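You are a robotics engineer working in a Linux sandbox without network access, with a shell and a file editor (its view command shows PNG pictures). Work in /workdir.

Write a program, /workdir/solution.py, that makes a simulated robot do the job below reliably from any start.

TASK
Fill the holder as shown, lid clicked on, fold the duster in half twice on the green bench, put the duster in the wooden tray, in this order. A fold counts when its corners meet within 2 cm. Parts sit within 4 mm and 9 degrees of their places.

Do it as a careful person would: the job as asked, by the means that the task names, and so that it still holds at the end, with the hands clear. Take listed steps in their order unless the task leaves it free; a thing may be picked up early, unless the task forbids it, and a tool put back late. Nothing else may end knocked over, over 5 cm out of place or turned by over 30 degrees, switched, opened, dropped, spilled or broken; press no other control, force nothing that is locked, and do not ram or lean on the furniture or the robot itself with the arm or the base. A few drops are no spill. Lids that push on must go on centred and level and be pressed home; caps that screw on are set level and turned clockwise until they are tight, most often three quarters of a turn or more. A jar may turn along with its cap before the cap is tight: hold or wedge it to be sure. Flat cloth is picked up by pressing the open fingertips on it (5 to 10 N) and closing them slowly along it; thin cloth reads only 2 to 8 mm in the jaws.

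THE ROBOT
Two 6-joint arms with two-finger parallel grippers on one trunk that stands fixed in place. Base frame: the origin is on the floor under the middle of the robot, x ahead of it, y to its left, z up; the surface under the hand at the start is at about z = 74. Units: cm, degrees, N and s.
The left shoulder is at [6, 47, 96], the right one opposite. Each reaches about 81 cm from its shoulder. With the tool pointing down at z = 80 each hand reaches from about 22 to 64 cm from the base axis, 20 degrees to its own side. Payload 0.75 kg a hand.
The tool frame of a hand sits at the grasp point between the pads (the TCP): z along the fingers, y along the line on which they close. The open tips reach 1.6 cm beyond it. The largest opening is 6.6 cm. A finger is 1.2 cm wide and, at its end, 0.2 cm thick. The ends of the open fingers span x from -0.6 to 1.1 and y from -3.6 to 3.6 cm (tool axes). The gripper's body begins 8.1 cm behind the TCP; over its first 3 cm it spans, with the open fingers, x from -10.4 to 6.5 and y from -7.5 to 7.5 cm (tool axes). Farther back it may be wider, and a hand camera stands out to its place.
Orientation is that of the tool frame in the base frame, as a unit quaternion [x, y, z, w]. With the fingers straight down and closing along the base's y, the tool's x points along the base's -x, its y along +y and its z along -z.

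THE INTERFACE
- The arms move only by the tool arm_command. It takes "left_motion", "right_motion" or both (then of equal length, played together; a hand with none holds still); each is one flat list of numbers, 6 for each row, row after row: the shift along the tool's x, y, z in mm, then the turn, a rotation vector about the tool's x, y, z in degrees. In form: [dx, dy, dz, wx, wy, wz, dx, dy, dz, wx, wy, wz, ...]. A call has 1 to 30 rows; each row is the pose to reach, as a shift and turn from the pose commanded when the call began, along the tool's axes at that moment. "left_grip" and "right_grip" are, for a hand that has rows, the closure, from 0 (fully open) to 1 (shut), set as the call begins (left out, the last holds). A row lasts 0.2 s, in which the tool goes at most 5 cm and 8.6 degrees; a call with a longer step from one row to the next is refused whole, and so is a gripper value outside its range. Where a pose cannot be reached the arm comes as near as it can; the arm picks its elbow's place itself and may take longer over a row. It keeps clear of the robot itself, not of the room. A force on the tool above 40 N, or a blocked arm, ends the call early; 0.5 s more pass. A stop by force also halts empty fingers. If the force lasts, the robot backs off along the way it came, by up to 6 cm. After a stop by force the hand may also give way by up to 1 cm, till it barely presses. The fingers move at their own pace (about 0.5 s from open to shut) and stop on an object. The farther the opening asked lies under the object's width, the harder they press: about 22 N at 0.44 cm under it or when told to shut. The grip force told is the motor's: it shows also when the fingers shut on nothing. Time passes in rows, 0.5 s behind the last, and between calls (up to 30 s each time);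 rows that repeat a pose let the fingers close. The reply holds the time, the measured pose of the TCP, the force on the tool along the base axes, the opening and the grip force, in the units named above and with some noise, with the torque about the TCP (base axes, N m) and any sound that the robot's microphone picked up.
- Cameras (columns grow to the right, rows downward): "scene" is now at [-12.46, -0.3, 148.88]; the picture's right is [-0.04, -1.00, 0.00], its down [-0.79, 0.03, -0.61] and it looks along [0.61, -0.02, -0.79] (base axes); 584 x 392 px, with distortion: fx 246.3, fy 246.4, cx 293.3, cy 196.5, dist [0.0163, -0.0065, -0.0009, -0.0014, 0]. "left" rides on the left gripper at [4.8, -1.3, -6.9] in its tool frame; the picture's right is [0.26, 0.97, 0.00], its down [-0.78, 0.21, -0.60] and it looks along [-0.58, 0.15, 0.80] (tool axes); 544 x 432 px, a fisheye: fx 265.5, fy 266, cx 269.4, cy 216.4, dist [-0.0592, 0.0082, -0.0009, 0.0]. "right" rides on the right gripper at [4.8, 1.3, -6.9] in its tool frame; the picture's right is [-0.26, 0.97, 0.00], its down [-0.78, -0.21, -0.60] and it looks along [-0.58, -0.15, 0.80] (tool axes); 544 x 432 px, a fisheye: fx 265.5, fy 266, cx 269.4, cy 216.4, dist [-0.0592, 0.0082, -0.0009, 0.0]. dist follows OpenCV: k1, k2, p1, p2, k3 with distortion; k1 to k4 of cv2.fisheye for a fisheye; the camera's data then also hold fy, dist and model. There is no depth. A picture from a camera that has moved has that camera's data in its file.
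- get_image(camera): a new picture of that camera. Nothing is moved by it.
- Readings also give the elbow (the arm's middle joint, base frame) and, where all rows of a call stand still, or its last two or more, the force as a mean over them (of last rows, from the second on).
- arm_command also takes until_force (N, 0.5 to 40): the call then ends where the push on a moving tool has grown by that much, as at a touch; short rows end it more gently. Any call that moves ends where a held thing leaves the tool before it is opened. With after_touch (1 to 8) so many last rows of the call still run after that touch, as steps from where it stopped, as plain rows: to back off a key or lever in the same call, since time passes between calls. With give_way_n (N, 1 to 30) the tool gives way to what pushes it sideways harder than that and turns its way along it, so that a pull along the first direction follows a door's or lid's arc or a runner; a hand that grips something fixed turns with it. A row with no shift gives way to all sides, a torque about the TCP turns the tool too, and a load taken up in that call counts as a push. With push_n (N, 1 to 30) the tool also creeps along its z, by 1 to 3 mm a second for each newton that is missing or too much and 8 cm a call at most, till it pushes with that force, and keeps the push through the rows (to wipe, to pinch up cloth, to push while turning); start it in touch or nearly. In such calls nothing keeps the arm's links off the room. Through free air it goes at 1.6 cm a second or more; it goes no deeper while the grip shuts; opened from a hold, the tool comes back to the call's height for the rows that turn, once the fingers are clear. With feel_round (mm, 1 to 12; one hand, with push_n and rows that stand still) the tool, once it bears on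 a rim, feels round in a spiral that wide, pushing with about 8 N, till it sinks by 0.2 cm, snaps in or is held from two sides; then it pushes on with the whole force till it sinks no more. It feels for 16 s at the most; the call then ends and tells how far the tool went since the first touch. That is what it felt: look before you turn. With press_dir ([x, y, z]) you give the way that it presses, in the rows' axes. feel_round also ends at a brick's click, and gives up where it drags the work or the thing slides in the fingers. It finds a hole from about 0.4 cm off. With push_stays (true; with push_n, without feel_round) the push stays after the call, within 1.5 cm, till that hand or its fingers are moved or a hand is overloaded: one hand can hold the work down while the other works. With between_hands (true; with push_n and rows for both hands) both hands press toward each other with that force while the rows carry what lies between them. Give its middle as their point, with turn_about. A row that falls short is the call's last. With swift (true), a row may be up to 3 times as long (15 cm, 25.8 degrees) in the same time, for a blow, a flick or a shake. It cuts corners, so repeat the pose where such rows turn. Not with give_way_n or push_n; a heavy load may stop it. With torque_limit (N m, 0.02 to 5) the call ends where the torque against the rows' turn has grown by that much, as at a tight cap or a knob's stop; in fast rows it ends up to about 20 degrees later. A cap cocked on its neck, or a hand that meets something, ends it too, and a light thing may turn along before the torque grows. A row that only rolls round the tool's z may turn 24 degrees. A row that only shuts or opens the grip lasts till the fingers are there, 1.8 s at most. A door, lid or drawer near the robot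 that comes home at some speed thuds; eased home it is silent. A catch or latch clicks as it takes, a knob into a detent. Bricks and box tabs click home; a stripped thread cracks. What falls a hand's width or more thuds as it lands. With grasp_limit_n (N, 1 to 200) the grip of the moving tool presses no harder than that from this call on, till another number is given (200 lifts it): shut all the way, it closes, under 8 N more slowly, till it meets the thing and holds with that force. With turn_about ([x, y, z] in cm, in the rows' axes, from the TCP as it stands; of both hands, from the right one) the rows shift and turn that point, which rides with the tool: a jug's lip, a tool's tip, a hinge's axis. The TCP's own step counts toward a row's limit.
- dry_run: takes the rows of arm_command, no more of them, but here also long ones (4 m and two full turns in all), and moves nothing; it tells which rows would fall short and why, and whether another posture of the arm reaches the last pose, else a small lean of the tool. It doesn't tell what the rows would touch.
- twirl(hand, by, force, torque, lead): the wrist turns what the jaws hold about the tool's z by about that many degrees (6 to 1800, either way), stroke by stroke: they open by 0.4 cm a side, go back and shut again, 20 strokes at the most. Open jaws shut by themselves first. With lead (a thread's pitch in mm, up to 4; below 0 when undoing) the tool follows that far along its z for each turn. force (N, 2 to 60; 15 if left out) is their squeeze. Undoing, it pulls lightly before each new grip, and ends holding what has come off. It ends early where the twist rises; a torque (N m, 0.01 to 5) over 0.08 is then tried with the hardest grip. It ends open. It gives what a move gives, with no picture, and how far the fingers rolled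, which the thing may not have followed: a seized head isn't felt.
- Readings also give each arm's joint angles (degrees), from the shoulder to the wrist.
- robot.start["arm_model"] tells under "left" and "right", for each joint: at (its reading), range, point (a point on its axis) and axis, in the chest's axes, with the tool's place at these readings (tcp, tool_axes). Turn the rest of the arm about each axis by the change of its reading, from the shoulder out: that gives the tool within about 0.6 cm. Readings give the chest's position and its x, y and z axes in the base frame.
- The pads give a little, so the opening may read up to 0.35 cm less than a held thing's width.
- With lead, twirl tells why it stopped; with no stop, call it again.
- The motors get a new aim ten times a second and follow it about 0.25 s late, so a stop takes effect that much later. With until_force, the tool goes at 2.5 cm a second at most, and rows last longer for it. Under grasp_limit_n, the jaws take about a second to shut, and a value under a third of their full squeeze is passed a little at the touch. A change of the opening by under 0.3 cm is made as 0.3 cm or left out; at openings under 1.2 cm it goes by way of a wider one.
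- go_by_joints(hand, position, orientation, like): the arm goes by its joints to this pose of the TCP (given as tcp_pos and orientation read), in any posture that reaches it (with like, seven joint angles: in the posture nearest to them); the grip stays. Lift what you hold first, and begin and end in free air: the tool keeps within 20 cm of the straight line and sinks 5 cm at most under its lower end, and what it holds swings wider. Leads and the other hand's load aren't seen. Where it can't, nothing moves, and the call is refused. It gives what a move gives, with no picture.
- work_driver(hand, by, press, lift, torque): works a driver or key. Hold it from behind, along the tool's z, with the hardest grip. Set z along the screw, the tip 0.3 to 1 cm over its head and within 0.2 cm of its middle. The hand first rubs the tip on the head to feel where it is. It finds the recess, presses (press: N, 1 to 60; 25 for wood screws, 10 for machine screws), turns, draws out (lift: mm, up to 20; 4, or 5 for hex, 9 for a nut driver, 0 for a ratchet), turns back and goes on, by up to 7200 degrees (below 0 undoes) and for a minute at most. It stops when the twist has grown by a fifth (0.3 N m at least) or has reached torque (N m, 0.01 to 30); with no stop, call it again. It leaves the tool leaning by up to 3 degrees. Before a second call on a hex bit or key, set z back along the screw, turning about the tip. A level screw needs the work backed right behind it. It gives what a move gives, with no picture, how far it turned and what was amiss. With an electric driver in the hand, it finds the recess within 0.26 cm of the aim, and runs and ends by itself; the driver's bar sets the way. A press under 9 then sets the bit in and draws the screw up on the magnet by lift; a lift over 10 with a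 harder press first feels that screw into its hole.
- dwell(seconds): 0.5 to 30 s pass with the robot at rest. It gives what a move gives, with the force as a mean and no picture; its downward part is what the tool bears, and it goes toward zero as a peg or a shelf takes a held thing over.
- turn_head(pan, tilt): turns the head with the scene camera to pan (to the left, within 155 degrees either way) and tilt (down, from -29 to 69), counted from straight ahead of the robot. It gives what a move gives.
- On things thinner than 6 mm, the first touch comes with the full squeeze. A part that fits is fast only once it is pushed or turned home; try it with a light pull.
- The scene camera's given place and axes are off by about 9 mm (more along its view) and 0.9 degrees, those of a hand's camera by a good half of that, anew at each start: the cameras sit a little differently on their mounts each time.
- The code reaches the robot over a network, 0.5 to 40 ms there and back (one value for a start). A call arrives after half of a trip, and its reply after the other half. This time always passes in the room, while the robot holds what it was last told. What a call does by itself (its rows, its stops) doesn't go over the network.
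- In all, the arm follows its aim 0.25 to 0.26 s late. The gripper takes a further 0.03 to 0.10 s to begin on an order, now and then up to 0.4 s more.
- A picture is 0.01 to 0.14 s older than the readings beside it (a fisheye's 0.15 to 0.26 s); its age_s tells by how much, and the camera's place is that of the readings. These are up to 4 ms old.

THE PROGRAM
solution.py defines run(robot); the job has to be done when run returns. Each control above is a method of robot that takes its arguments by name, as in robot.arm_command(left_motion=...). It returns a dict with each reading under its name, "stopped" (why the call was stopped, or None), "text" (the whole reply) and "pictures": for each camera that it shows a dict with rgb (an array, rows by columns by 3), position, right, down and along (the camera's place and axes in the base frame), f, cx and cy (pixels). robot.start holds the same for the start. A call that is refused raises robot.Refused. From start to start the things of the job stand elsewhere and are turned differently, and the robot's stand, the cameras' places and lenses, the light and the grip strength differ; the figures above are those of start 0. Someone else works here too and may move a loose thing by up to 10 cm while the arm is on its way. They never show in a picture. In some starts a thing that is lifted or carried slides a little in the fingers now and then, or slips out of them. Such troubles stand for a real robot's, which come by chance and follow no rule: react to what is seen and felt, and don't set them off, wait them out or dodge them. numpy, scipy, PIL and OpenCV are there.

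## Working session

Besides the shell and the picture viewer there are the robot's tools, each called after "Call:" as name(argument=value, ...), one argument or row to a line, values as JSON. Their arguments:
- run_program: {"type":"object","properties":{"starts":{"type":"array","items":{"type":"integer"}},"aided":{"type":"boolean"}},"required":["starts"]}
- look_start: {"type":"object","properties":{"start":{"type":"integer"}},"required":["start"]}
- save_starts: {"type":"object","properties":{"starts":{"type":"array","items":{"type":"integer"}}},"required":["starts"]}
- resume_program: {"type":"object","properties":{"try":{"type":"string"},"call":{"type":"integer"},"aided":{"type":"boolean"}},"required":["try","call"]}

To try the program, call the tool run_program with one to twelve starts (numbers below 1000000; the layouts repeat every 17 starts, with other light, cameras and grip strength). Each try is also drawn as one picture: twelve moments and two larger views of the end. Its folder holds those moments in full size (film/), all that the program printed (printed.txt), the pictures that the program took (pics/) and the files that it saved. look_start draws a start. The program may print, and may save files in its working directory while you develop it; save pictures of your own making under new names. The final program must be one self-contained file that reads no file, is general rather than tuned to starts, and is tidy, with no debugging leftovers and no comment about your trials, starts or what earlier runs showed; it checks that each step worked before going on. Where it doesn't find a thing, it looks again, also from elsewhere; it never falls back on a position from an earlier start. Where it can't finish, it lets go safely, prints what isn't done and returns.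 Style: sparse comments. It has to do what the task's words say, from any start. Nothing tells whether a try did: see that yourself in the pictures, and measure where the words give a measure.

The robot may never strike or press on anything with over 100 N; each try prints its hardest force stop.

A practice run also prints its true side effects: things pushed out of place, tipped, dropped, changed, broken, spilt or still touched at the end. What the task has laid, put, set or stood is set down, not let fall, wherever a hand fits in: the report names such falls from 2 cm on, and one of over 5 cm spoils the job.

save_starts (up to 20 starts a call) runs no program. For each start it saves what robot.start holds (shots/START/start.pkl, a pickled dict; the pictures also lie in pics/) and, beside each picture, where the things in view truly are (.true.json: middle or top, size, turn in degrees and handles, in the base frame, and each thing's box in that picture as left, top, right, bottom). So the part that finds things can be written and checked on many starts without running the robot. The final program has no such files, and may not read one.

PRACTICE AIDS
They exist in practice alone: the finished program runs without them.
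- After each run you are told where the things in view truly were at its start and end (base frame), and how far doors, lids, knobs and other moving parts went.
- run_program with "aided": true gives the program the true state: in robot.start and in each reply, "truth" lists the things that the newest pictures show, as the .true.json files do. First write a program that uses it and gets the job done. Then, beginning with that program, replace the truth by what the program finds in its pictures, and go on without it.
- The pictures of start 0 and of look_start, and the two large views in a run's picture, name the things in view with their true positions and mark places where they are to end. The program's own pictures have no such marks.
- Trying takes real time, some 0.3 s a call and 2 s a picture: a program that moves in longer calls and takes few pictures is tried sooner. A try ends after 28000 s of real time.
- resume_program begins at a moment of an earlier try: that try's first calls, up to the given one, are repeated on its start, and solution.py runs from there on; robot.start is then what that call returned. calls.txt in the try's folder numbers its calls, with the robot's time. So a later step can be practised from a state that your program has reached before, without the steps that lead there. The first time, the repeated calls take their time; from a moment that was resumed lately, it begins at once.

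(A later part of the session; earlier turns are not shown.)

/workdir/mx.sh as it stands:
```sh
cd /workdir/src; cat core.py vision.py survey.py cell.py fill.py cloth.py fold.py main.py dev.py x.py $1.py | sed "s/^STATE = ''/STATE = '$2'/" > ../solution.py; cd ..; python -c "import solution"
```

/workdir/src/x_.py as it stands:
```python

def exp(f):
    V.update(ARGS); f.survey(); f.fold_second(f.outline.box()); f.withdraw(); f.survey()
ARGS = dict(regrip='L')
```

```bash
cd /workdir && cat src/core.py src/cell.py
```

```text
"""Fills the polish holder, folds the duster twice and lays it in the tray (cm, degrees, N)."""
import itertools
from contextlib import suppress

import cv2
import numpy as np
from scipy.spatial import cKDTree
from scipy.spatial.transform import Rotation

BENCH = 74.0
AHEAD, LEFT, UP = np.eye(3)
OPEN = 6.6
TIP = 1.65


class Trouble(Exception):
    """A step that could not be done."""


class Setback(Trouble):
    """A step that went wrong and is worth another try."""


class NoWay(Setback):
    """A move that the arm can't make; nothing has been moved."""


# ---------------------------------------------------------------- geometry

def turn(vector):
    return cv2.Rodrigues(np.radians(np.asarray(vector, float)))[0]


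def turn_of(matrix):
    return Rotation.from_matrix(matrix).as_rotvec(degrees=True)


def unit(v):
    v = np.asarray(v, float)
    return v / (np.linalg.norm(v, axis=-1, keepdims=True) + 1e-12)


def heading(v):
    return float(np.degrees(np.arctan2(v[1], v[0])))


def wrap(angle, period=360.0):
    return (angle + period / 2) % period - period / 2


class Pose:
    def __init__(self, p=(0, 0, 0), R=None):
        self.p = np.array(p, float)
        self.R = np.eye(3) if R is None else np.array(R, float)

    def __matmul__(self, other):
        return Pose(self(other.p), self.R @ other.R)

    def __call__(self, points):
        return np.asarray(points, float) @ self.R.T + self.p

    def inverse(self):
        return Pose(-self.R.T @ self.p, self.R.T)

    def shifted(self, shift):
        return Pose(self.p + shift, self.R)

    def at_height(self, z):
        return Pose([self.p[0], self.p[1], z], self.R)

    def nudged(self, x):
        return Pose(self.p + x[:3], turn(x[3:6]) @ self.R)

    def toward(self, other, share):
        spin = turn_of(other.R @ self.R.T)
        return Pose(self.p + share * (other.p - self.p), turn(share * spin) @ self.R)

    def gap(self, other):
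        return np.linalg.norm(other.p - self.p), np.linalg.norm(turn_of(other.R @ self.R.T))


def standing(x, y, yaw=0.0, z=BENCH):
    return Pose([x, y, z], turn([0, 0, yaw]))


def downward(yaw=0.0, lean=0.0):
    """Tool axes with the fingers down, the camera facing yaw and the tips swung that way by lean."""
    return turn([0, 0, yaw]) @ turn([0, -lean, 0]) @ np.diag([-1.0, 1.0, -1.0])


def line(a, b, step=3.0):
    far, spin = a.gap(b)
    n = int(max(1, np.ceil(far / step), np.ceil(spin / 5.5)))
    return [a.toward(b, (i + 1) / n) for i in range(n)]


# ---------------------------------------------------------------- arms

JOINTS = [0, 1, 3, 4, 5, 6]
DEAD_BAND = np.array([0.27, 0.63, 0.38, 0.04, 0.04, 0.28])
SAG = np.array([0.0, -0.27, 0.0, 0.0, 0.0, 0.0])


class Arm:
    """Kinematics of one arm, with the joint and camera offsets that calibration finds."""

    def __init__(self, start, side):
        model = start["arm_model"][side]
        chest = Pose(start["chest position"], np.array(start["chest axes"]).T)
        self.side = side
        self.zero = np.array(model["at"])[JOINTS]
        self.limits = np.array(model["range"])[JOINTS]
        self.points = chest(np.array(model["point"])[JOINTS])
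        self.axes = unit(np.array(model["axis"])[JOINTS] @ chest.R.T)
        tool_axes = Rotation.from_matrix(np.array(model["tool_axes"]).T).as_matrix()
        self.tool = chest @ Pose(model["tcp"], tool_axes)
        self.shoulder = self.points[1]
        self.wrist = self.tool.inverse()(self.points[4])
        self.span = np.linalg.norm(np.diff(self.points[[1, 2, 4]], axis=0), axis=1).sum()
        self.offsets = np.zeros(6)
        self.lag = np.zeros(6)
        self.read(start)
        self.mount = self.forward(self.q).inverse() @ camera_pose(start["pictures"][side])
        self.eye = self.mount

    def read(self, reply):
        side = self.side
        told = Pose(reply[side + "_tcp_pos"], Rotation.from_quat(reply[side + "_orientation"]).as_matrix())
        self.q = self.solve(told, np.array(reply[side + "_joint angles"])[JOINTS])[0]
        self.width = reply[side + "_width"]
        self.force = np.array(reply.get(side + "_mean force", reply[side + "_wrist_force"]))

    def chain(self, q):
        frame, axes, points = Pose(), [], []
        for axis, point, angle in zip(self.axes, self.points, q - self.zero):
            axes.append(frame.R @ axis)
            points.append(frame(point))
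            R = turn(axis * angle)
            frame = frame @ Pose(point - R @ point, R)
        return frame @ self.tool, np.array(axes), np.array(points)

    def forward(self, q):
        return self.chain(q)[0]

    def solve(self, goal, q):
        q = np.array(q, float)
        for _ in range(40):
            pose, axes, points = self.chain(q)
            J = np.c_[np.cross(axes, pose.p - points), 10 * axes].T
            error = np.r_[goal.p - pose.p, 10 * np.radians(turn_of(goal.R @ pose.R.T))]
            if np.abs(error).max() < 2e-3:
                return q, True
            step = np.degrees(np.linalg.solve(J.T @ J + 0.02 * np.eye(6), J.T @ error))
            q += step * min(1.0, 20.0 / np.abs(step).max())
        return q, False

    @property
    def pose(self):
        return self.forward(self.q + self.offsets)

    def posture(self, pose, seed=None, easy=False):
        """Joint readings that put the tool at pose, or None; easy leaves room for corrections."""
        if not self.spans([pose], 0.0):
            return None
        if seed is None:
            waist = heading(pose.p - self.shoulder) - heading(self.tool.p - self.shoulder)
            seed = np.array([self.zero[0] + waist * self.axes[0][2], 25, 85, 0, 70, 0.0])
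            seed[5] = wrap(turn_of(self.forward(seed).R.T @ pose.R)[2] * (self.axes[5] @ self.tool.R[:, 2]))
        q, found = self.solve(pose, seed + self.offsets)
        q = q - self.offsets
        spare = np.array([8, 4, 8, 12, 12, 12]) if easy else 1.5
        inside = (q > self.limits[:, 0] + spare).all() and (q < self.limits[:, 1] - spare).all()
        return q if found and inside and q[2] > (26 if easy else 9) and q[4] > (18 if easy else 8) else None

    def spans(self, poses, spare=0.75):
        return all(np.linalg.norm(pose(self.wrist) - self.shoulder) < self.span - spare for pose in poses)

    def keeps_to(self, poses):
        """Whether the arm can go through the poses without changing its posture."""
        q = None
        for pose in poses:
            q = self.posture(pose, q)
            if q is None or np.abs(q - self.limits.mean(1))[-1] > np.ptp(self.limits[-1]) / 2 - 10:
                return False
        return True

    def joint_path(self, poses, q=None):
        path, q = [], self.q if q is None else q
        for pose in poses:
            q = self.posture(pose, q)
            if q is None:
                raise NoWay(f"the {self.side} hand can't reach {pose.p.round(1)}")
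            path.append(q)
        return path

    def rows(self, path, settle):
        """Rows that lead each joint by its dead band, so that the tool itself follows the path."""
        last, lead, aims = self.q, np.zeros(6), []
        for q in path:
            lead = np.where(np.abs(q - last) > 0.02, np.sign(q - last) * DEAD_BAND, lead)
            aims.append(q + lead)
            last = q
        if settle:
            aims += [aims[-1], aims[-1], last]
        return self.aiming(aims)

    def aiming(self, aims):
        base = self.forward(self.q + self.lag + SAG).inverse()
        steps = [base @ self.forward(aim + SAG) for aim in aims]
        self.aim = aims[-1]
        return [float(v) for s in steps for v in np.r_[10 * s.p, turn_of(s.R)]]


def camera_pose(picture):
    axes = np.array([picture["right"], picture["down"], picture["along"]]).T
    return Pose(picture["position"], Rotation.from_matrix(axes).as_matrix())


class Rig:
    def __init__(self, robot):
        self.robot = robot
        self.left, self.right = Arm(robot.start, "left"), Arm(robot.start, "right")
        self.arms = (self.left, self.right)
        self.heard = ""

    def call(self, control, **arguments):
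        try:
            reply = getattr(self.robot, control)(**arguments)
        except self.robot.Refused as refusal:
            raise Trouble(f"{control} was refused: {refusal}")
        for arm in self.arms:
            arm.read(reply)
        self.heard += str(reply.get("heard") or "")
        return reply

    def play(self, paths, settle=True, pressing=False, **options):
        """Runs joint paths of equal length; pressing keeps what the arms fell short as their lag."""
        count = len(next(iter(paths.values())))
        for first in range(0, count, 26):
            final = first + 26 >= count
            motions = {arm.side + "_motion": arm.rows(path[first:first + 26], settle and final)
                       for arm, path in paths.items()}
            before = {arm: arm.q for arm in paths}
            reply = self.call("arm_command", **motions, **options)
            for arm, path in paths.items():
                if reply["stopped"]:
                    arm.lag = np.clip(arm.q - before[arm], -DEAD_BAND, DEAD_BAND)
                elif pressing or not (settle and final):
                    arm.lag = arm.aim - arm.q
                else:
                    arm.lag = np.clip(0.4 * (arm.aim - arm.q), -0.2, 0.2)
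            if reply["stopped"]:
                break
        return reply

    def aim(self, arm, aims):
        """Gives the motors these angles as they are, to press with."""
        reply = self.call("arm_command", **{arm.side + "_motion": arm.aiming(aims)})
        arm.lag = np.zeros(6) if reply["stopped"] else arm.aim - arm.q
        return reply

    def follow(self, arm, poses, step=3.0, **options):
        path, last = [], arm.pose
        for pose in poses:
            path += line(last, pose, step)
            last = pose
        return self.play({arm: arm.joint_path(path)}, **options)

    def together(self, goals, step=1.5, **options):
        """Moves the hands through their lists of poses in step with each other."""
        paths = {arm: [arm.pose] for arm in goals}
        for poses in zip(*goals.values()):
            n = max(len(line(path[-1], pose, step)) for path, pose in zip(paths.values(), poses))
            for path, pose in zip(paths.values(), poses):
                path += [path[-1].toward(pose, (i + 1) / n) for i in range(n)]
        return self.play({arm: arm.joint_path(path[1:]) for arm, path in paths.items()}, **options)

    def go(self, arm, *poses, within=None, **options):
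        before = arm.force
        reply = self.follow(arm, poses, **options)
        for _ in range(4 if within else 0):
            far, spin = arm.pose.gap(poses[-1])
            if reply["stopped"] or far + spin / 8 < within or np.linalg.norm(arm.force - before) > 8:
                break
            reply = self.follow(arm, poses[-1:])
        return reply

    def grip(self, arms, width, **options):
        for arm in [arms] if isinstance(arms, Arm) else arms:
            options.update({arm.side + "_motion": [0.0] * 6, arm.side + "_grip": float(np.clip(1 - width / OPEN, 0, 1))})
        return self.call("arm_command", **options)

    def push(self, arm, force, rows, **options):
        """Bears straight down with that force while the rows stand still."""
        down = [float(v) for v in -UP @ arm.pose.R]
        reply = self.call("arm_command", **{arm.side + "_motion": [0.0] * 6 * rows}, push_n=force, press_dir=down, **options)
        arm.lag = np.zeros(6)
        return reply


# ---------------------------------------------------------------- the bench and what stands on it

HEADROOM = 89.5


def lattice(xs, ys, zs, spacing=1.1):
    axes = [np.linspace(low, high, 1 + int(np.ceil((high - low) / spacing))) for low, high in (xs, ys)]
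    return np.array(np.meshgrid(*axes, zs)).reshape(3, -1).T


def hand_points(width):
    """Points over the gripper, its camera and the wrist, in the tool frame."""
    levels = [row[2] for row in FINGER][::-1]
    xs, ys = (np.array([row[i] for row in FINGER])[::-1] for i in (0, 1))
    finger = np.array([[x, y + width / 2, z] for z in np.arange(TIP, -6.6, -0.68)
                       for x in np.linspace(*(np.interp(z, levels, column) for column in xs.T), 4)
                       for y in (np.interp(z, levels, column) for column in ys.T)])
    rail, lens = lattice((-1.8, 1.9), (-7.7, 7.7), [-7.1, -9.9]), lattice((4, 6.5), (-3, 3), [-6.6])
    bracket, box = lattice((-3.6, -2.5), (-2.6, 2.6), [-8.1]), lattice((-10.8, -5), (-2.7, 2.7), [-9.3])
    return np.vstack([finger, finger * (1, -1, 1), rail, lens, bracket, box, lattice((-11.5, 4), (-3, 3), [-12, -18], 3)])


def lying(part, spot, yaw):
    """The part on its side over spot, its top toward yaw."""
    R = turn([0, 0, yaw]) @ turn([0, 90, 0])
    return Pose(spot + part.radius * UP - part.height / 2 * R[:, 2], R)


def is_lying(pose):
    return pose.R[2, 2] < 0.7


class Cell:
    """What the robot knows of the bench, and the moves that keep clear of it."""

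    def __init__(self, robot):
        self.robot = robot
        self.rig = Rig(robot)
        self.holder, self.tray, self.leaflet = Holder(), Tray(), Leaflet()
        self.parts = make_parts()
        self.seated = []
        self.survey = None

    def bodies(self, *without):
        return [body for body in (self.holder, self.tray, self.leaflet, *self.parts)
                if body.pose is not None and body not in without]

    def clutter(self):
        return self.bodies(self.holder, self.tray, self.leaflet)

    def look(self, arm=None):
        camera = arm.side if arm else "scene"
        view = View(self.robot.get_image(camera=camera)["pictures"][camera], arm)
        if self.survey and not arm:
            view.pose = self.survey.head_pose(view)
        return view

    def clearance(self, poses, points, *without):
        spots = np.concatenate([pose(points) for pose in poses])
        gaps = [body.depth_outside(body.pose.inverse()(spots)).min() for body in self.bodies(*without)]
        trunk = np.maximum(spots[:, 0] - 18, spots[:, 2] - 83.5).min()
        return min([trunk] + gaps)

    def leg(self, arm, q, goal, points, load, floor):
        """A joint path from q up, across and down, at the lowest height over floor that clears everything."""
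        start = arm.forward(q + arm.offsets)
        for height in np.arange(max(floor, min(start.p[2], goal.p[2])), 108, 1.0):
            up, over = (pose.at_height(max(height, pose.p[2])) for pose in (start, goal))
            first, last = arm.posture(up, q) if height > start.p[2] else q, arm.posture(over)
            if first is None or last is None:
                continue
            poses = [arm.forward(first + (last - first) * s + arm.offsets) for s in np.linspace(0, 1, 33)]
            far, spin = 32 * np.max([a.gap(b) for a, b in zip(poses, poses[1:])], 0)
            n = int(np.ceil(max(far / 3.5, spin / 6.5, np.abs(last - first).max() / 6, 1)))
            low = min(pose(points)[:, 2].min() for pose in poses)
            if low > max(BENCH + 1.2, floor - 3.5) and self.clearance(poses, points, load) > 1.3:
                rise = arm.joint_path(line(start, up), q) if height > start.p[2] + 0.3 else []
                fall = arm.joint_path(line(over, goal), last) if height > goal.p[2] + 0.3 else []
                return rise + [first + (last - first) * i / n for i in range(n + 1)] + fall

    def route(self, arm, goal, load, floor):
        """The direct way to goal, else one by a place nearer to the shoulder, where the arm can rise higher."""
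        points = hand_points(arm.width)
        if load:
            points = np.r_[points, load.held(load.solid())]
        path = self.leg(arm, arm.q, goal, points, load, floor)
        for end, yaw in [(end, yaw) for yaw in (0, 35, -35, 70, -70) for end in (goal, arm.pose)]:
            if path:
                return path
            via = end.shifted(11 * turn([0, 0, yaw]) @ unit((arm.shoulder - end.p) * (1, 1, 0)))
            if arm.posture(via) is not None and self.clearance(line(via.at_height(100), via, 1.5), points, load) > 1.3:
                first = self.leg(arm, arm.q, via, points, load, floor)
                second = first and self.leg(arm, first[-1], goal, points, load, floor)
                path = second and first + second
        raise NoWay(f"the {arm.side} hand has no clear way to {goal.p.round(1)}")

    def travel(self, arm, goal, load=None, floor=HEADROOM, **options):
        return self.rig.play({arm: self.route(arm, goal, load, floor)}, **options)

    def vantage(self, arm, spot, yaw=0.0, lean=0.0):
        """Moves to the nearest free pose to the one given, and takes a picture there."""
        back = unit((arm.shoulder - spot) * (1, 1, 0))
        for retreat in (0, 2, -2, 4, -4, 6, -6, 9, -9, 12, 16, 20):
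            pose = Pose(spot + retreat * back, downward(yaw, lean))
            if arm.spans([pose], 1.5) and arm.posture(pose) is not None and self.clearance([pose], hand_points(OPEN)) > 2.5:
                with suppress(NoWay):
                    self.travel(arm, pose)
                    break
        return self.look(arm)

    def park(self, *arms):
        for arm in arms:
            self.travel(arm, Pose([30, 1.1 * arm.shoulder[1], 102], downward()))

    # ------------------------------------------------------------ first looks

    def find_fixture(self, body, view, xs, ys, yaws):
        others = self.bodies(body)
        score, pose = search(body, [view], xs, ys, [turn([0, 0, yaw]) for yaw in yaws], others=others)
        pose = search_near(body, [view], pose, 1.5, 0.5, range(-6, 7, 2), others)[1]
        fits = [Fit(body, [view], pose, [2, 2, 1.5, 1, 1, 5], reaches) for reaches in ((8, 6, 4, 3, 2, 1.5), (4, 3, 2, 1.5))]
        fit = max(fits, key=lambda fit: fit.support)
        print(body.name, round(score, 2), round(fit.support, 2), fit.pose.p)
        if score > 0.1 and fit.support > 0.5:
            body.pose = standing(*view.on_plane(fit.pose.p, BENCH)[:2], heading(fit.pose.R[:, 0]))

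    def take_stock(self):
        rig = self.rig
        unsure = [arm for arm in rig.arms if not find_eye(View(self.robot.start["pictures"][arm.side], arm))]
        self.park(*rig.arms)
        for arm in unsure:
            find_eye(self.look(arm))
        self.survey = Survey(rig.arms)
        for pan, tilt in ((0, 48), (15, 42), (-15, 55)):
            rig.call("turn_head", pan=pan, tilt=tilt)
            view = self.look()
            if self.holder.pose is None:
                self.find_fixture(self.holder, view, np.arange(30, 76), np.arange(-5, 66), range(-40, 41, 10))
            if self.tray.pose is None:
                self.find_fixture(self.tray, view, np.arange(28, 76, 1.5), np.arange(-72, 10, 1.5), range(-45, 45, 9))
            if self.leaflet.pose is None:
                self.find_fixture(self.leaflet, view, np.arange(45, 105, 1.5), np.arange(-10, 70, 2), range(-36, 37, 6))
            for landmark in self.bodies(self.leaflet):
                self.survey.sight(view, landmark)
            if self.holder.pose and self.tray.pose:
                return view
        raise Trouble("the holder or the tray is not to be seen")

    def calibrate(self, arm, own, other):
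        """Learns the arm's errors from looks at its own landmark and at the other arm's."""
        views, seen = [], 0
        for landmark, stations in (own, other):
            for x, y, z, yaw, lean in stations:
                views.append(self.vantage(arm, landmark.pose.p + (x, y, z), yaw, lean))
                if self.survey.sight(views[-1], landmark, rough=seen < 3):
                    seen += 1
                    self.survey.solve()
            if seen < 3:
                raise Trouble(f"the {arm.side} hand's camera can't make out the {landmark.name}")
        print(arm.side, seen, arm.offsets, self.survey.sizes.round(1))
        for view in views:
            view.refresh()
        return views

    # ------------------------------------------------------------ loose parts

    def refine(self, part, views, guess, settled=True):
        """How well the views bear out the part near guess, and its pose there (None if they don't)."""
        others = self.bodies(part, self.leaflet)
        fallen = is_lying(guess)
        spread = [0.5, 0.5, 0.2, 0.4, 0.4, 4 if fallen or part.symmetry else 0.01]
        if fallen and not settled:
            spread[2:5] = 0.6, 6, 6
        yaws = (-8, -4, 0, 4, 8) if fallen and not settled else (0,)
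        score, pose = search_near(part, views, guess, 0.6, 0.15, yaws, [o for o in others if o in self.parts])
        yaws = range(-45, 45, 15) if part.symmetry and not (fallen or settled) else (0,)
        starts = [guess] + [spun(part, pose, yaw) for yaw in yaws]
        fit = best_fit(Fit(part, views, start, spread, (5, 3, 2, 2), others, part.height / 2 * UP) for start in starts)
        print("  refine", part.name, score, fit.support, fit.expected, fit.pose.p, fit.pose.R[:, 2] if fallen else heading(fit.pose.R[:, 0]))
        return score + fit.support, fit.pose if score > 0 and fit.support > 0.4 and score + fit.support > 0.8 else None

    def locate(self, part, views):
        """Looks for the part on the bench and on the holder, standing or else lying."""
        part.pose, holder = None, self.holder
        x, y, _ = holder.pose.p
        spots = lattice((max(20, x - 40), x + 20), (y - 38, y + 34), [BENCH], 0.7)
        spots[holder.depth_outside(holder.pose.inverse()(spots + UP)) < 0, 2] += holder.height
        others = self.bodies(holder, self.leaflet)
        for other in others:
            spots = spots[other.depth_outside(other.pose.inverse()(spots + 0.6 * UP)) > 0.6 * part.radius]
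        scores = appearance(part, np.eye(3), spots, views)[0]
        found = [(0, None)]
        for _ in range(3):
            if max(merit for merit, _ in found) < 1.25:
                spot = spots[scores.argmax()]
                scores[np.linalg.norm(spots - spot, axis=1) < 4] = -1
                found.append(self.refine(part, views, Pose(spot), False))
        if max(merit for merit, _ in found) < 1.25 and part.height > part.radius:
            green = np.mean([sample(view.likeness("green"), view.project(spots + part.radius * UP)) for view in views], 0)
            guesses = []
            for pose in (lying(part, 0, yaw) for yaw in range(0, 360, 12)):
                feet = spots[green < 0.6] + pose.p
                scores = appearance(part, pose.R, feet, views, others)[0]
                guesses.append((-scores.max(), Pose(feet[scores.argmax()], pose.R)))
            found += [self.refine(part, views, guess, False) for _, guess in sorted(guesses, key=lambda pair: pair[0])[:3]]
        pose = max(found, key=lambda pair: pair[0] * bool(pair[1]))[1]
        if pose and part.symmetry and is_lying(pose) and part.last_seen is not None:
            # A stick's ends look alike; its foot is the one nearer to where it stood.
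            pose = min(pose, spun(part, pose, 180), key=lambda p: np.linalg.norm(p.p - part.last_seen))
        if pose:
            part.pose, part.last_seen = pose, pose.p

    def missing(self, parts, view):
        """Those of the parts that ought to show in the view, but don't."""
        gone = []
        for part in parts:
            others = [other for other in self.bodies(part) if other in self.parts]
            share = appearance(part, part.pose.R, part.pose.p[None], [view], others)[1][0]
            score = search_near(part, [view], part.pose, 0.6, 0.3, others=others)[0]
            print("    review", part.name, share, score) if share > 0.3 and score < 0.3 else None
            if share > 0.4 and score < 0.0:
                gone.append(part)
        return gone
```

```bash
cd /workdir && cat src/cloth.py src/main.py src/dev.py src/t_all.py src/t_fast.py src/t_fold.py
```

```text
# ---------------------------------------------------------------- the duster

FINGERTIP = np.array([0.3, 0.0, TIP])
HEEL = np.array([0.78, 0.0, TIP])
STIFFNESS = 700.0
YELLOWNESS = np.float32([-0.6, 1, 0])


class Outline:
    """The duster's border as one view shows it, taken as lying at the height z."""

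    def __init__(self, view, others, z=BENCH + 0.15):
        spacing = 0.125 if view.arm else 0.25
        xs, ys = np.arange(12, 90, spacing), np.arange(-76, 42, spacing)
        grid = np.dstack([*np.meshgrid(xs, ys), np.full((len(ys), len(xs)), z)])
        pixels = view.project(grid)
        seen = sample(view.free & (1 - covered(view, others)), pixels, cv2.INTER_NEAREST)
        yellow = seen * sample(view.tones @ YELLOWNESS, pixels)
        sure = (yellow > 0.27) & (sample(view.likeness("yellow"), pixels) > 0.5)
        mask = (yellow > 0.15) | (yellow > 0.07) & (sample(view.likeness("sheen"), pixels) > 0.5)
        mask = cv2.morphologyEx(mask.astype(np.uint8), cv2.MORPH_OPEN, np.ones((3, 3), np.uint8))
        count, labels = cv2.connectedComponents(mask)
        votes = np.bincount(labels[sure & (mask > 0)], minlength=count)
        if votes.max() * spacing ** 2 < 15:
            raise Setback("the duster is not to be seen")
        mask = (votes > (0.05 if view.arm else 0.99) * votes.max())[labels].astype(np.uint8)
        contours = cv2.findContours(mask, cv2.RETR_EXTERNAL, cv2.CHAIN_APPROX_NONE)[0]
        columns, rows = np.vstack(contours)[:, 0].T
        self.points = grid[rows, columns] * (1, 1, 0) + BENCH * UP
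        self.clear = cv2.erode(seen, np.ones((7, 7), np.uint8))[rows, columns] > 0
        self.area = sum(cv2.contourArea(contour) for contour in contours) * spacing ** 2
        centre, _, angle = cv2.minAreaRect(self.points[:, :2].astype(np.float32))
        local = standing(*centre, wrap(angle, 90)).inverse()(self.points)
        # Near left, near right, far right, far left.
        self.corners = self.points[[np.argmax(local @ (x, y, 0)) for x, y in ((-1, 1), (-1, -1), (1, -1), (1, 1))]]

    def box(self):
        """The corners, squared up along the far edge; that is a fold line, and straight."""
        a, b = self.corners[2:]
        frame = standing(*(a + b)[:2] / 2, heading(b - a) - 90)
        xs, ys, _ = frame.inverse()(self.points).T
        near = (np.abs(xs) < 2) & (np.abs(ys) < 0.35 * np.linalg.norm(b - a))
        frame = frame @ Pose(R=turn([0, 0, -np.degrees(np.polyfit(ys[near], xs[near], 1)[0])]))
        xs, ys, _ = frame.inverse()(self.corners).T
        return frame(np.c_[(xs + xs[[1, 0, 3, 2]]) / 2, (ys + ys[::-1]) / 2, np.zeros(4)])

    def lies_within(self, other):
        """Whether all that shows of the duster lies inside the other outline."""
        hull = cv2.convexHull(other.points[:, :2].astype(np.float32))
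        return np.mean([cv2.pointPolygonTest(hull, (x, y), True) < -1.0 for x, y, _ in self.points[::3]]) < 0.03

    def crossing(self, origin, way, width=1.5):
        """Where a ray from a point inside leaves the border for good; None where that is hidden."""
        rays = self.points - origin
        along = rays @ way
        near = (np.abs(np.cross(rays, way)[:, 2]) < width) & (along > 0)
        if near.any():
            near &= self.clear & (along > along[near].max() - 1.5)
        return origin + way * np.median(along[near]) if near.sum() > 3 else None


def layer_edges(view, frame, places):
    """How far along the frame's x the lower and the upper layer begin, at these places along its y."""
    step = 0.05
    xs, ys = np.arange(-1.5, 3.5, step), np.arange(-4, 4.01, 0.1)
    pixels = view.project(frame(np.dstack([*np.meshgrid(xs, ys), np.full((len(ys), len(xs)), 0.1)])))
    yellow = sample(view.tones @ YELLOWNESS, pixels)
    lower = xs[np.argmax(yellow > 0.5 * np.median(yellow[:, -20:]), 1)]
    lower = np.polyval(np.polyfit(ys, lower, 4), ys)
    # The upper layer's edge shows as a thin dark line.
    light = np.log(sample(view.lens["rgb"][..., :2].astype(np.float32).sum(2), pixels) + 20)
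    dark = np.minimum(np.roll(light, 4, 1), np.roll(light, -4, 1)) - light
    dark[(xs < lower[:, None] + 0.3) | (xs > xs[-5])] = 0
    lines = [x + slope * ys for x in xs[20:-15] for slope in np.arange(-0.14, 0.15, 0.02)]
    scores = [dark[np.arange(len(ys)), np.clip(np.searchsorted(xs, line), 0, len(xs) - 1)].mean() for line in lines]
    upper = lines[np.argmax(scores)] if max(scores) > 0.022 else lower
    return np.interp(places, ys, lower), np.interp(places, ys, upper)


def bench_edge(view):
    """How far ahead the bench begins."""
    xs, ys = np.arange(12, 45, 0.25), np.arange(-20, 16)
    green = sample(view.likeness("green yellow"), view.project(np.dstack([*np.meshgrid(xs, ys), np.full((len(ys), len(xs)), BENCH)])))
    return xs[np.argmax(np.cumsum((0.5 - green).mean(0)))]


def fingertips(spot, R):
    return Pose(spot - R @ FINGERTIP, R)


# ---------------------------------------------------------------- the job

# Where a hand looks from: x, y and z from the landmark, yaw and lean.
RIGHT_AT_TRAY = [(-4, 0, 26, 0, -10), (-4, 10, 22, -40, 0), (-4, -10, 22, 40, 0), (0, 4, 20, -90, 0), (-16, 0, 16, 0, 15), (-4, 18, 16, -80, 20)]
RIGHT_AT_HOLDER = [(-8, -24, 16, 80, 25), (-16, -20, 18, 50, 25)]
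LEFT_AT_HOLDER = OVERVIEW + [(-2, -4, 17, 80, 0), (-4, 4, 17, -60, 0)]
LEFT_AT_TRAY = [(-8, 30, 18, -80, 25)]


def prepare(cell):
    rig = cell.rig
    cell.take_stock()
    cell.calibrate(rig.right, (cell.tray, RIGHT_AT_TRAY), (cell.holder, RIGHT_AT_HOLDER))
    cell.park(rig.right)
    return cell.calibrate(rig.left, (cell.holder, LEFT_AT_HOLDER), (cell.tray, LEFT_AT_TRAY))[:len(LEFT_AT_HOLDER)]


# ---- development only
import pickle, time
STATE = ''
np.set_printoptions(precision=2, suppress=True, linewidth=200)


class Spy:
    def __init__(self, robot):
        self._r = robot; self.start = robot.start; self.Refused = robot.Refused
        self.state = None; self.log = []; self.truth = {}; self.n = 0; self.note(robot.start)

    def note(self, r):
        for t in r.get("truth") or []:
            self.truth[t["name"] + ("_top" if "top" in t else "")] = t

    def __getattr__(self, name):
        def f(**kw):
            r = getattr(self._r, name)(**kw); self.n += 1
            self.note(r)
            self.log.append((name, kw, {k: v for k, v in r.items() if k != "text"}))
            extra = {k: v for k, v in r.items() if v is not None and not k.startswith(("stops so far", "stopped in", "left_", "right_", "chest", "head", "left j", "right j")) and k not in ("t", "text", "truth", "pictures", "taken")}
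            if extra: print("   #%d" % self.n, str(extra).replace("the force on the tool changed by as much as was asked", "touch").split("; the commanded")[0].replace("{'stopped': ", ""), extra.get("heard", ""))
            return r
        return f

    def save(self):
        pickle.dump(dict(start=self.start, log=self.log, state=self.state), open("log.pkl", "wb"))


import builtins
def print(*a, **k):
    with open("debug.txt", "a") as f: builtins.print(*[round(float(x), 2) if isinstance(x, (float, np.floating)) else x for x in a], file=f)
    if a and str(a[0]).startswith(("TROUBLE", "Not done", "Done")): builtins.print(*a)


NAMES = {'tin': 'polish tin', 'lid': 'red lid', 'bottle': 'lemon oil bottle', 'brush': 'round wax brush', 'pale stick': 'pale filler stick', 'dark stick': 'dark filler stick'}


def DEV(f, part):
    T = f.cell.robot.truth
    if NAMES[part.name] not in T or "green bench_top" not in T: return "#%d" % f.cell.robot.n
    t = T[NAMES[part.name]]; b = T["green bench_top"]["top"]
    x, y, _ = Holder.sockets.get(part.name, Holder.sockets["tin"])
    return "#%d true %s tilt %s" % (f.cell.robot.n, np.array(t["centre"]) - [b[0] - 10 + x, b[1] + 34 + y, 74 + part.height / 2], t.get("tilt"))


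def dump_state(cell, name="state.pkl"):
    P = lambda p: None if p is None else (p.p, p.R)
    r = cell.rig.call("dwell", seconds=0.5)
    pickle.dump(dict(start=cell.robot.state["start"] if cell.robot.state else cell.robot.start, t=r["t"], key=r["left_tcp_pos"] + r["right_tcp_pos"], n=cell.robot.n, x=cell.survey.x,
                     arms=[(a.offsets, P(a.eye), a.lag) for a in cell.rig.arms],
                     bodies=[P(b.pose) for b in (cell.holder, cell.tray, cell.leaflet, *cell.parts)]), open(name, "wb"))
    print("state", name, cell.robot.n)


def load_state(spy, S=None):
    import glob
    now = spy.start
    if S is None and STATE: S = pickle.load(open("/workdir/states/%s.pkl" % STATE, "rb"))
    if S is None:
        all = [pickle.load(open(f, "rb")) for f in glob.glob("/workdir/states/*.pkl")]
        S = min(all, key=lambda S: abs(S["t"] - now["t"]) + np.abs(np.array(S["key"]) - (now["left_tcp_pos"] + now["right_tcp_pos"])).sum())
    spy.start = S["start"]; spy.state = S
    cell = Cell(spy)
    cell.survey = Survey(cell.rig.arms); cell.survey.x = S["x"]
    for a, (o, e, lag) in zip(cell.rig.arms, S["arms"]):
        a.offsets, a.eye, a.lag = o, Pose(*e), lag
        a.read(now)
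    for b, p in zip((cell.holder, cell.tray, cell.leaflet, *cell.parts), S["bodies"]):
        b.pose = p and Pose(*p)
    spy.start = now
    return cell


def SNAP(f, tag, cams):
    spy = f.cell.robot
    if "duster" not in spy.truth: return print(spy.n, tag, 'w', f.left.width, f.right.width)
    if not tag.startswith("outline"):
        for c in cams or ("scene",): spy.get_image(camera=c)
    d = spy.truth["duster"]; C = np.array(d["own_corners"]); D = np.linalg.norm(C[:, None] - C, axis=2); Q = C - C[3]
    S = lambda v: ' '.join('%.1f' % a for a in v).replace('-0.0', '0').replace('0.0', '0')
    w = ('w', f.left.width, f.right.width) if tag[:3] in 'pin han gri' else ()
    if D.max() > 20:
        return print(spy.n, tag, 'c3', S(C[3][:2]), 'c0', S(Q[0, :2]), 'c1-2', S((C[1] - C[2])[:2]), 'c2', S(Q[2, :2]), *w)
    if tag != 'hanging': Q = Q @ turn([0, 0, 0 if C[3, 1] > -8 else heading(C.mean(0) - d['centre']) - 135])
    print(spy.n, tag, 'c3', S(C[3][:2]), 'x', S(Q[:3, 0]), 'y', S(Q[:3, 1]), *(('z', S(Q[:3, 2])) if np.abs(Q[:, 2]).max() > 0.45 else ()), 'ALL %.1f' % D.max(), *w)


def DESC(hands):
    return [(round(heading(-t.R[:, 0])), round(np.degrees(np.arcsin(-t.R[2, 0])))) for t in hands.values()]


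def run(robot):
    spy = Spy(robot); t0 = time.time()
    try:
        cell = Cell(spy)
        views = prepare(cell)
        try: Filler(cell).fill(views)
        except Trouble as e: print("TROUBLE", e)
        cell.park(cell.rig.left)
        dump_state(cell, 'filled.pkl'); print('time', time.time() - t0)
        f = Folder(cell)
        f.fold_twice()
        dump_state(cell, 'f2.pkl')
        f.stow()
    except Trouble as e:
        print("TROUBLE", e)
    finally:
        print('time', time.time() - t0)
        spy.save()


def run(robot):
    import glob
    spy = Spy(robot); t0 = time.time()
    try:
        key = lambda s: np.r_[s["left_tcp_pos"], s["right_tcp_pos"], s["pictures"]["scene"]["position"], s["pictures"]["scene"]["f"]]
        all = {int(f.split('/')[-1][:-4]): pickle.load(open(f, "rb")) for f in glob.glob("/workdir/cal/*.pkl")}
        n = min(all, key=lambda n: np.abs(key(all[n]["start"]) - key(robot.start)).sum())
        S = all[n]; S["bodies"][3:] = [None] * 6
        cell = load_state(spy, S)
        for arm in cell.rig.arms: arm.lag = np.zeros(6)
        for starts, v in VARIANTS:
            if n in starts: V.update(v); print("V", v)
        cell.park(*cell.rig.arms)
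        f = Folder(cell)
        f.fold_twice()
        if V.get('stow', 1): f.stow()
    except Trouble as e:
        print("TROUBLE", e)
    finally:
        print('time', time.time() - t0)
        spy.save()


def run(robot):
    spy = Spy(robot); t0 = time.time()
    try:
        cell = Cell(spy)
        views = prepare(cell)
        cell.park(cell.rig.left)
        dump_state(cell, 'filled.pkl')
        f = Folder(cell)
        f.fold_twice(); dump_state(cell, 'f2.pkl')
        f.stow()
    except Trouble as e:
        print("TROUBLE", e)
    finally:
        print('time', time.time() - t0)
        spy.save()
```

```bash
cd /workdir && grep -n -iE "taut|stretch|tension|apart|spread|wide" src/e*.py src/x*.py src/g.py src/fold_*.py src/t_*.py | cut -c1-200 | head -40; cat ma.sh; cat src/x6.py; cat lg.sh; ls states cal
```

```text
src/e13.py:3:HEIGHT, INSIDE, WIDE = 0.5, 1.6, 5.5
src/e13.py:10:    rig.grip(R, WIDE); cell.travel(R, fingertips(mid, Rm) @ Pose(-11 * UP), floor=84)
src/e14.py:3:HEIGHT, INSIDE, WIDE, BACK = 0.35, 4.6, 5.6, 0.1
src/e14.py:10:    rig.grip(R, WIDE); cell.travel(R, fingertips(mid, Rm) @ Pose(-11 * UP), floor=84)
src/e14.py:15:    rig.go(R, at(WIDE).shifted(4 * UP)); rig.go(R, at(WIDE), within=0.1, step=1); print(R.pose.p - at(WIDE).p, R.force); GAPS(f, 'down', ('left', 'right'))
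src/e14_.py:3:HEIGHT, INSIDE, WIDE, BACK = 0.35, 4.6, 5.6, 0.1
src/e14_.py:10:    rig.grip(R, WIDE); cell.travel(R, fingertips(mid, Rm) @ Pose(-11 * UP), floor=84)
src/e14_.py:15:    rig.go(R, at(WIDE).shifted(4 * UP)); rig.go(R, at(WIDE), within=0.1, step=1); print(R.pose.p - at(WIDE).p, R.force); GAPS(f, 'down', ('left', 'right'))
src/e25.py:2:DEPTH, WIDE, YAW = 2.4, 6.6, 0
src/e25.py:9:    rig.grip(arm, WIDE)
src/x2.py:5:def stroke(f, floor, high, first, last, bend=0, wide=2.0):
src/x2.py:11:    rig.grip(arm, wide)
src/x4.py:2:def corner_grip(f, out, tilt, depth, wide, along=2.4, high=7, low=0.1):
src/x4.py:8:    rig.grip(R, wide)
src/x4.py:17:    rig.go(R, at(wide).shifted(3 * UP)); rig.go(R, at(wide), step=1.0, within=0.15)
src/x4.py:19:    for w in np.linspace(wide, 1.4, 5)[1:]:
src/g.py:33:def hold2(lab, f, stroke=1.3, inset=1.2, far_inset=3.0, lean=None, spread=0.0, opening=None, asides=(-0.35, -0.1)):
src/g.py:60:    hands = {arm: crease.inverse() @ tool.shifted(-spread / 2 * inward[arm]) for arm, tool in tools.items()}
src/g.py:79:def tow(lab, f, mode, offset, wide=PINCH, lift=0.4):
src/g.py:85:    rig.grip(arm, wide)
src/g.py:120:def regrip(f, arm, goal, wide=4.5, rise=2.0):
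src/g.py:122:    rig.grip(arm, wide)
src/fold_049.py:6:# The fold line's way down, in lengths of what hangs from it: the hem is swept along first, so that all layers lie taut.
src/fold_067.py:58:        # The hem is drawn over the bench's edge, or else swept along the bench, so that all layers lie taut.
src/fold_083.py:293:        # Opening the fingers on the bench spreads the ridge out again.
cd /workdir; (cat src/$1.py; echo "ARGS = $3") > src/x_.py; sh mx.sh x_ $2

def exp(f):
    V.update(ARGS); f.survey(); f.fold_second(f.outline.box()); f.withdraw(); f.survey()
for d in $(ls -d /workdir/runs/* | tail -$1); do echo "== ${d##*/}"; grep -vE "${X:-bear|rim|^inside [2-9][0-9]|^  *$}" $d/debug.txt | sed 's/ c3 [^xc]*x/ x/; s/area [0-9]* ext//; s/ w [0-9.]* / w /' | cut -c1-${W:-120}; done
cal:
0.pkl
12.pkl
13.pkl
14.pkl
2.pkl
3.pkl
34.pkl
35.pkl
36.pkl
37.pkl
38.pkl
4.pkl
41.pkl
42.pkl
44.pkl
47.pkl
7.pkl
8.pkl
9.pkl

states:
c0.pkl
c12.pkl
c13.pkl
c14.pkl
c2.pkl
c3.pkl
c34.pkl
c35.pkl
c36.pkl
c37.pkl
c38.pkl
c4.pkl
c41.pkl
c42.pkl
c44.pkl
c47.pkl
c7.pkl
c8.pkl
c9.pkl
f14.pkl
f2.pkl
f3.pkl
f4.pkl
f8.pkl
f9.pkl
p14.pkl
p2.pkl
p3.pkl
p4.pkl
p8.pkl
p9.pkl
```

```bash
cd /workdir && cat src/fill.py
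```

```text
# ---------------------------------------------------------------- filling the holder

FLOOR = 1.0
LID_SEAT = 3.2
CONTACT = np.array([0.3, 0.0, TIP - 0.4])
# How high above its foot each part is gripped, and the opening that this reads.
GRIPS = {"tin": (3.1, 5.1), "lid": (0.8, 5.6), "bottle": (4.8, 3.5), "brush": (7.3, 2.15),
         "pale stick": (5.4, 1.5), "dark stick": (5.4, 1.5)}
LEANS = [0] + [sign * angle for angle in (12, 22, 30, 38, 45, 52, 60, 70, 90) for sign in (1, -1)]
OVERVIEW = [(-8, 0, 26, 0, -20), (-10, 12, 22, -20, -10), (-20, 0, 20, 0, 0), (-10, -12, 22, 20, -10)]


def opening(part, releasing=False):
    return min(OPEN, GRIPS[part.name][1] + (0.7 if releasing and part.symmetry else 1.8))


def grasp(part, pose, axes):
    """The tool pose that grips the part at pose, with the tool's axes given in the part's frame."""
    raised = max(0.0, 1.05 - part.radius) if is_lying(pose) else 0.0
    return (pose @ Pose(GRIPS[part.name][0] * UP - axes @ CONTACT, axes)).shifted(raised * UP)


def backed_off(part, tool, share=1.0):
    """The tool drawn back from its grip till it is clear of the part."""
    return tool.shifted(-share * (part.height - GRIPS[part.name][0] + 2.5) * tool.R[:, 2])


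def holding(part, pose, rise):
    """The tool pose that holds the part at rise above pose."""
    return pose.shifted(rise * UP) @ part.held.inverse()


class Filler:
    def __init__(self, cell):
        self.cell, self.rig, self.arm = cell, cell.rig, cell.rig.left
        self.tin, self.lid = cell.parts[:2]
        self.loose = list(cell.parts)
        self.views = []

    def seat(self, part, holder, entering=False):
        """The part's place; a stick enters tipped a little, which keeps the fingers off the brush."""
        if part is self.lid:
            return holder @ self.cell.holder.pose.inverse() @ self.tin.pose.shifted(LID_SEAT * UP)
        x, y, _ = Holder.sockets[part.name]
        return holder @ Pose([x, y, FLOOR], turn([3.0 if entering and part.symmetry else 0, 0, 0]))

    # ------------------------------------------------------------ planning

    def best_axes(self, part, pose, width, lean, liked):
        """The room left and the tool's axes in the part's frame, for the best grip at pose with this lean."""
        points, choices = hand_points(width), [(-9, -9, 0)]
        beneath = self.tin if part is self.lid and self.tin not in self.loose and pose.p[2] > BENCH + 3 else None
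        for yaw in range(0, 360, 90 if part.symmetry else 10):
            tool = grasp(part, pose, downward(yaw, lean))
            clear = backed_off(part, tool)
            if abs(tool.R[2, 1]) > (0.25 if part.symmetry else 0.09) or tool.R[2, 2] > -0.3:
                continue
            if all(self.arm.posture(step, easy=True) is not None for step in (tool, tool.shifted(4 * UP), clear.at_height(HEADROOM))):
                way = [tool, tool.shifted(3.5 * UP)] + line(tool, clear, 1.3) + line(clear, clear.at_height(HEADROOM), 2.0)
                room = min(self.cell.clearance(way, points, part, beneath), 4 * (tool(points)[:, 2].min() - BENCH) + 0.3)
                choices.append((min(room, 1.2) - abs(wrap(heading(tool.R[:, 1]) - 90 - liked)) / 300, room, yaw))
        _, room, yaw = max(choices)
        return room, downward(yaw, lean)

    def plan(self, part, start, goal):
        """The tool's axes for the grip and the part's spin at the goal, leaning no more than need be."""
        best, choice = 0.1, None
        for lean in LEANS:
            room, taking = self.best_axes(part, start, opening(part), lean, 40)
            if room > best:
                spare, leaving = self.best_axes(part, goal, opening(part, True), lean, heading(self.cell.holder.pose.R[:, 1]))
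                if min(room, spare + 0.4) > best:
                    best, choice = min(room, spare + 0.4), (taking, Pose(R=leaving @ taking.T))
                    print("  plan", lean, spare, room, heading(-(start.R @ taking)[:, 0]), heading(-leaving[:, 0]))
            if best > 0.55:
                break
        return choice

    def free_spots(self, part):
        """Places on the bare bench, well inside the arm's reach, the roomiest first."""
        spots = lattice((26, 60), self.cell.holder.pose.p[1] + np.array([-20, 25]), [BENCH], 2.0)
        spots = spots[np.abs(np.linalg.norm((spots - self.arm.shoulder)[:, :2], axis=1) - 43) < 9]
        around = spots[:, None] + 5 * ring(12)[0]
        green = np.max([sample(view.likeness("green"), view.project(around)) for view in self.views], 0).mean(1)
        room = np.min([body.depth_outside(body.pose.inverse()(spots + UP)) for body in self.cell.bodies(part)], 0)
        merit = np.minimum(room, 14) - 30 * (1 - green)
        for _ in range(3):
            if merit.max() > 3:
                spot = spots[merit.argmax()]
                merit[np.linalg.norm(spots - spot, axis=1) < 8] = 0
                yield spot

    def staging(self, part, seat):
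        """A pose on the bench that the part can be brought to, and seated from, and the plan to bring it there."""
        spots = list(self.free_spots(part))
        goals = [Pose(spot) for spot in spots]
        if is_lying(part.pose):
            goals += [lying(part, spot, heading(self.arm.shoulder - spot) + yaw) for yaw in (0, 45, -45, 90, -90) for spot in spots]
        for goal in goals:
            plan = self.plan(part, part.pose, goal)
            if plan and (any(self.plan(part, goal, Pose(spot)) for spot in spots) if is_lying(goal) else self.plan(part, goal, seat)):
                return goal, plan
        raise Setback(f"there is no room for the hand at the {part.name}")

    # ------------------------------------------------------------ seeing

    def find_parts(self, views):
        self.views = views
        for part in self.loose:
            part.pose = None
        for part in self.loose:
            self.cell.locate(part, views)

    def overview(self):
        return [self.cell.vantage(self.arm, self.cell.holder.pose.p + row[:3], *row[3:]) for row in OVERVIEW]

    def holder_in(self, view):
        """Where the holder is as this view has it."""
        cell, known = self.cell, self.cell.holder.pose
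        fit = Fit(cell.holder, [view], known, [0.3] * 6, (6, 4, 2.5, 2), cell.bodies(cell.holder, cell.leaflet),
                  known.inverse()(view.pose.p))
        return fit.pose if fit.support > 0.5 else known

    def measure(self, part):
        """Takes a picture, and from it how the part lies in the fingers if that has changed."""
        view = self.cell.look(self.arm)
        known, grip = view.tool @ part.held, part.held.inverse()(CONTACT)
        support = Fit(part, [view], known, [1e-3] * 6, (2,)).support
        if support < 0.75 * part.support:
            spread = [0.3] * 3 + [5] * 3
            fit = best_fit(Fit(part, [view], known, spread, reaches, pivot=grip) for reaches in ((8, 5, 3, 2, 2), (4, 3, 2, 2)))
            print("    refit", support, fit.support, fit.expected)
            if fit.support > max(support + 0.15, 0.5) or part.support > 1:
                part.held, part.support = view.tool.inverse() @ fit.pose, fit.support
        part.pose = view.tool @ part.held
        print("  measure %.2f" % support, "held", part.held.p, (part.pose.R[:2, 2] * 57.3), DEV(self, part))
        return view

    def sits(self, part, views):
        """Whether the views show the part in its place; if so, that is taken as its pose."""
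        cell = self.cell
        seat = self.seat(part, self.holder_in(views[0]) if len(views) == 1 else cell.holder.pose)
        spread = [0.3, 0.3, 0.5, 3, 3, 4 if part.symmetry else 0.01]
        others = cell.bodies(part, cell.leaflet)
        fit = best_fit(Fit(part, views, seat, spread, reaches, others) for reaches in ((8, 5, 3, 2, 2), (3, 2, 2)))
        miss = fit.pose.p - seat.p
        print("  seated", part.name, fit.support, miss, fit.pose.R[:2, 2] * 57.3, DEV(self, part))
        if fit.support < 0.45 or np.abs(miss).max() > 0.6 or fit.pose.R[2, 2] < 0.99:
            return False
        part.pose = self.seat(part, cell.holder.pose).shifted(np.clip(miss, -0.12, 0.12) * (1, 1, 0))
        return True

    # ------------------------------------------------------------ handling

    def check_hold(self, part, reply=None):
        part.last_seen = (self.arm.pose @ part.held).p
        if abs(self.arm.width - GRIPS[part.name][1]) > 0.35 or reply and reply["stopped"]:
            raise Setback(f"the {part.name} is not held as it should be")

    def let_go(self, part):
        arm = self.arm
        self.rig.grip(arm, max(opening(part, True), min(arm.width + 0.7, OPEN)))
        for goal in (backed_off(part, arm.pose), arm.pose.shifted(6 * UP + 2 * unit(arm.shoulder - arm.pose.p))):
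            if arm.posture(goal, arm.q) is not None:
                return self.rig.go(arm, goal, step=1.5)

    def pick(self, part, axes, wary):
        cell, arm, rig = self.cell, self.arm, self.rig
        rig.grip(arm, opening(part))
        cell.travel(arm, backed_off(part, grasp(part, part.pose, axes)).at_height(HEADROOM))
        for share in (0.85, 0.0, 0.0):
            view = cell.look(arm)
            others = [other for other in self.loose if other is not part and other.pose]
            part.pose = cell.refine(part, [view], part.pose)[1]
            if part.pose is None or wary and cell.missing(others, view):
                raise Setback("the parts no longer stand where they stood")
            goal = backed_off(part, grasp(part, part.pose, axes), share)
            if rig.go(arm, goal, within=0.15, step=1.5, until_force=12)["stopped"]:
                raise Setback(f"the hand met something on its way to the {part.name}")
        rig.grip(arm, 0, grasp_limit_n=20)
        part.held, part.support = arm.pose.inverse() @ part.pose, np.inf
        print("  width", arm.width, "held", part.held.p)
        self.check_hold(part)
        self.check_hold(part, rig.go(arm, arm.pose.shifted(1.5 * UP), step=1.0))
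        self.measure(part)

    def lower(self, part, pose):
        """Lowers the part toward pose till it touches, and tells how far above it that is."""
        # The lid is only laid on here; it is pressed home with the fingertips.
        rise = 0.2 if part is self.lid and pose.p[2] > BENCH + 3 else -0.4
        self.rig.go(self.arm, holding(part, pose, rise), step=0.15, until_force=6)
        self.check_hold(part)
        return (self.arm.pose @ part.held).p[2] - pose.p[2]

    def set_down(self, part, pose):
        self.check_hold(part, self.cell.travel(self.arm, holding(part, pose, 2.0), part, 0))
        self.measure(part)
        self.check_hold(part, self.rig.go(self.arm, holding(part, pose, 1.0), within=0.2))
        self.lower(part, pose)
        self.let_go(part)

    def insert(self, part, spin):
        cell, arm, rig = self.cell, self.arm, self.rig
        depth = self.tin.height - LID_SEAT if part is self.lid else Holder.height - FLOOR

        def see_seat():
            return self.seat(part, self.holder_in(self.measure(part)), True) @ spin

        self.check_hold(part, cell.travel(arm, holding(part, self.seat(part, cell.holder.pose, True) @ spin, depth + 2.0), part, 0))
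        for attempt in range(4):
            seat = see_seat()
            for tries in range(8):
                self.check_hold(part, rig.go(arm, holding(part, seat, depth + 0.45)))
                seat = see_seat()
                miss = part.pose.p - seat.p
                print("    off", miss)
                if np.hypot(*miss[:2]) < 0.1 + 0.015 * tries and miss[2] < depth + 0.75:
                    break
            if self.lower(part, seat) > 0.45:
                rig.push(arm, 6, 5, feel_round=4)
                print("  felt", (arm.pose @ part.held).p - seat.p, arm.force)
            if see_seat().p[2] + 0.45 > part.pose.p[2]:
                return self.let_go(part)
            rig.go(arm, arm.pose.shifted(1.2 * UP))
        raise Setback(f"the {part.name} does not go in")

    def press_lid(self):
        arm, rig = self.arm, self.rig
        R = arm.pose.R
        touch = Pose(self.lid.pose.p + self.lid.height * UP - R @ (CONTACT[0], 0, TIP), R)
        rig.grip(arm, 0)
        rig.go(arm, touch.shifted(1.2 * UP), within=0.2)
        early, rig.heard = rig.heard, ""
        rig.go(arm, touch.shifted(-0.6 * UP), step=0.15, until_force=6)
        for force in (14, 22, 30):
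            rig.push(arm, force, 10)
            print("  pushed", force, arm.force, arm.pose.p - touch.p, DEV(self, self.lid))
            if "snap" in rig.heard:
                break
        rig.go(arm, touch.shifted(3.0 * UP), step=1.0)
        if "snap" not in early + rig.heard:
            raise Setback("the lid has not clicked on")

    def install(self, part, wary):
        if part.pose is None:
            raise Setback(f"the {part.name} is not to be seen")
        seat = self.seat(part, self.cell.holder.pose, True)
        plan = None if is_lying(part.pose) else self.plan(part, part.pose, seat)
        if not plan:
            goal, (axes, spin) = self.staging(part, seat)
            print("  staging", goal.p, goal.R[:, 2])
            self.pick(part, axes, wary)
            self.set_down(part, goal @ spin)
            raise Setback(f"the {part.name} has to be taken anew")
        self.pick(part, plan[0], wary)
        self.rig.heard = ""
        self.insert(part, plan[1])
        if not self.sits(part, [self.cell.look(self.arm)]):
            raise Setback(f"the {part.name} is not in its place")
        if part is self.lid:
            self.press_lid()

    def fill(self, views):
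        cell, arm = self.cell, self.arm
        self.find_parts(views)
        setbacks = 0
        while self.loose:
            part = self.loose[0]
            print(part.name, "#", cell.robot.n)
            try:
                self.install(part, setbacks == 0)
                self.loose.remove(part)
                setbacks = 0
            except Setback as setback:
                print("  SETBACK", setback, "#", cell.robot.n, arm.width)
                setbacks += 1
                if setbacks > 7:
                    raise
                if arm.pose.p[2] < HEADROOM - 1:
                    self.let_go(part)
                self.rig.grip(arm, OPEN)
                part.pose = None
                self.find_parts(self.overview())
        views = self.overview()
        for part in cell.parts:
            self.sits(part, views)
```

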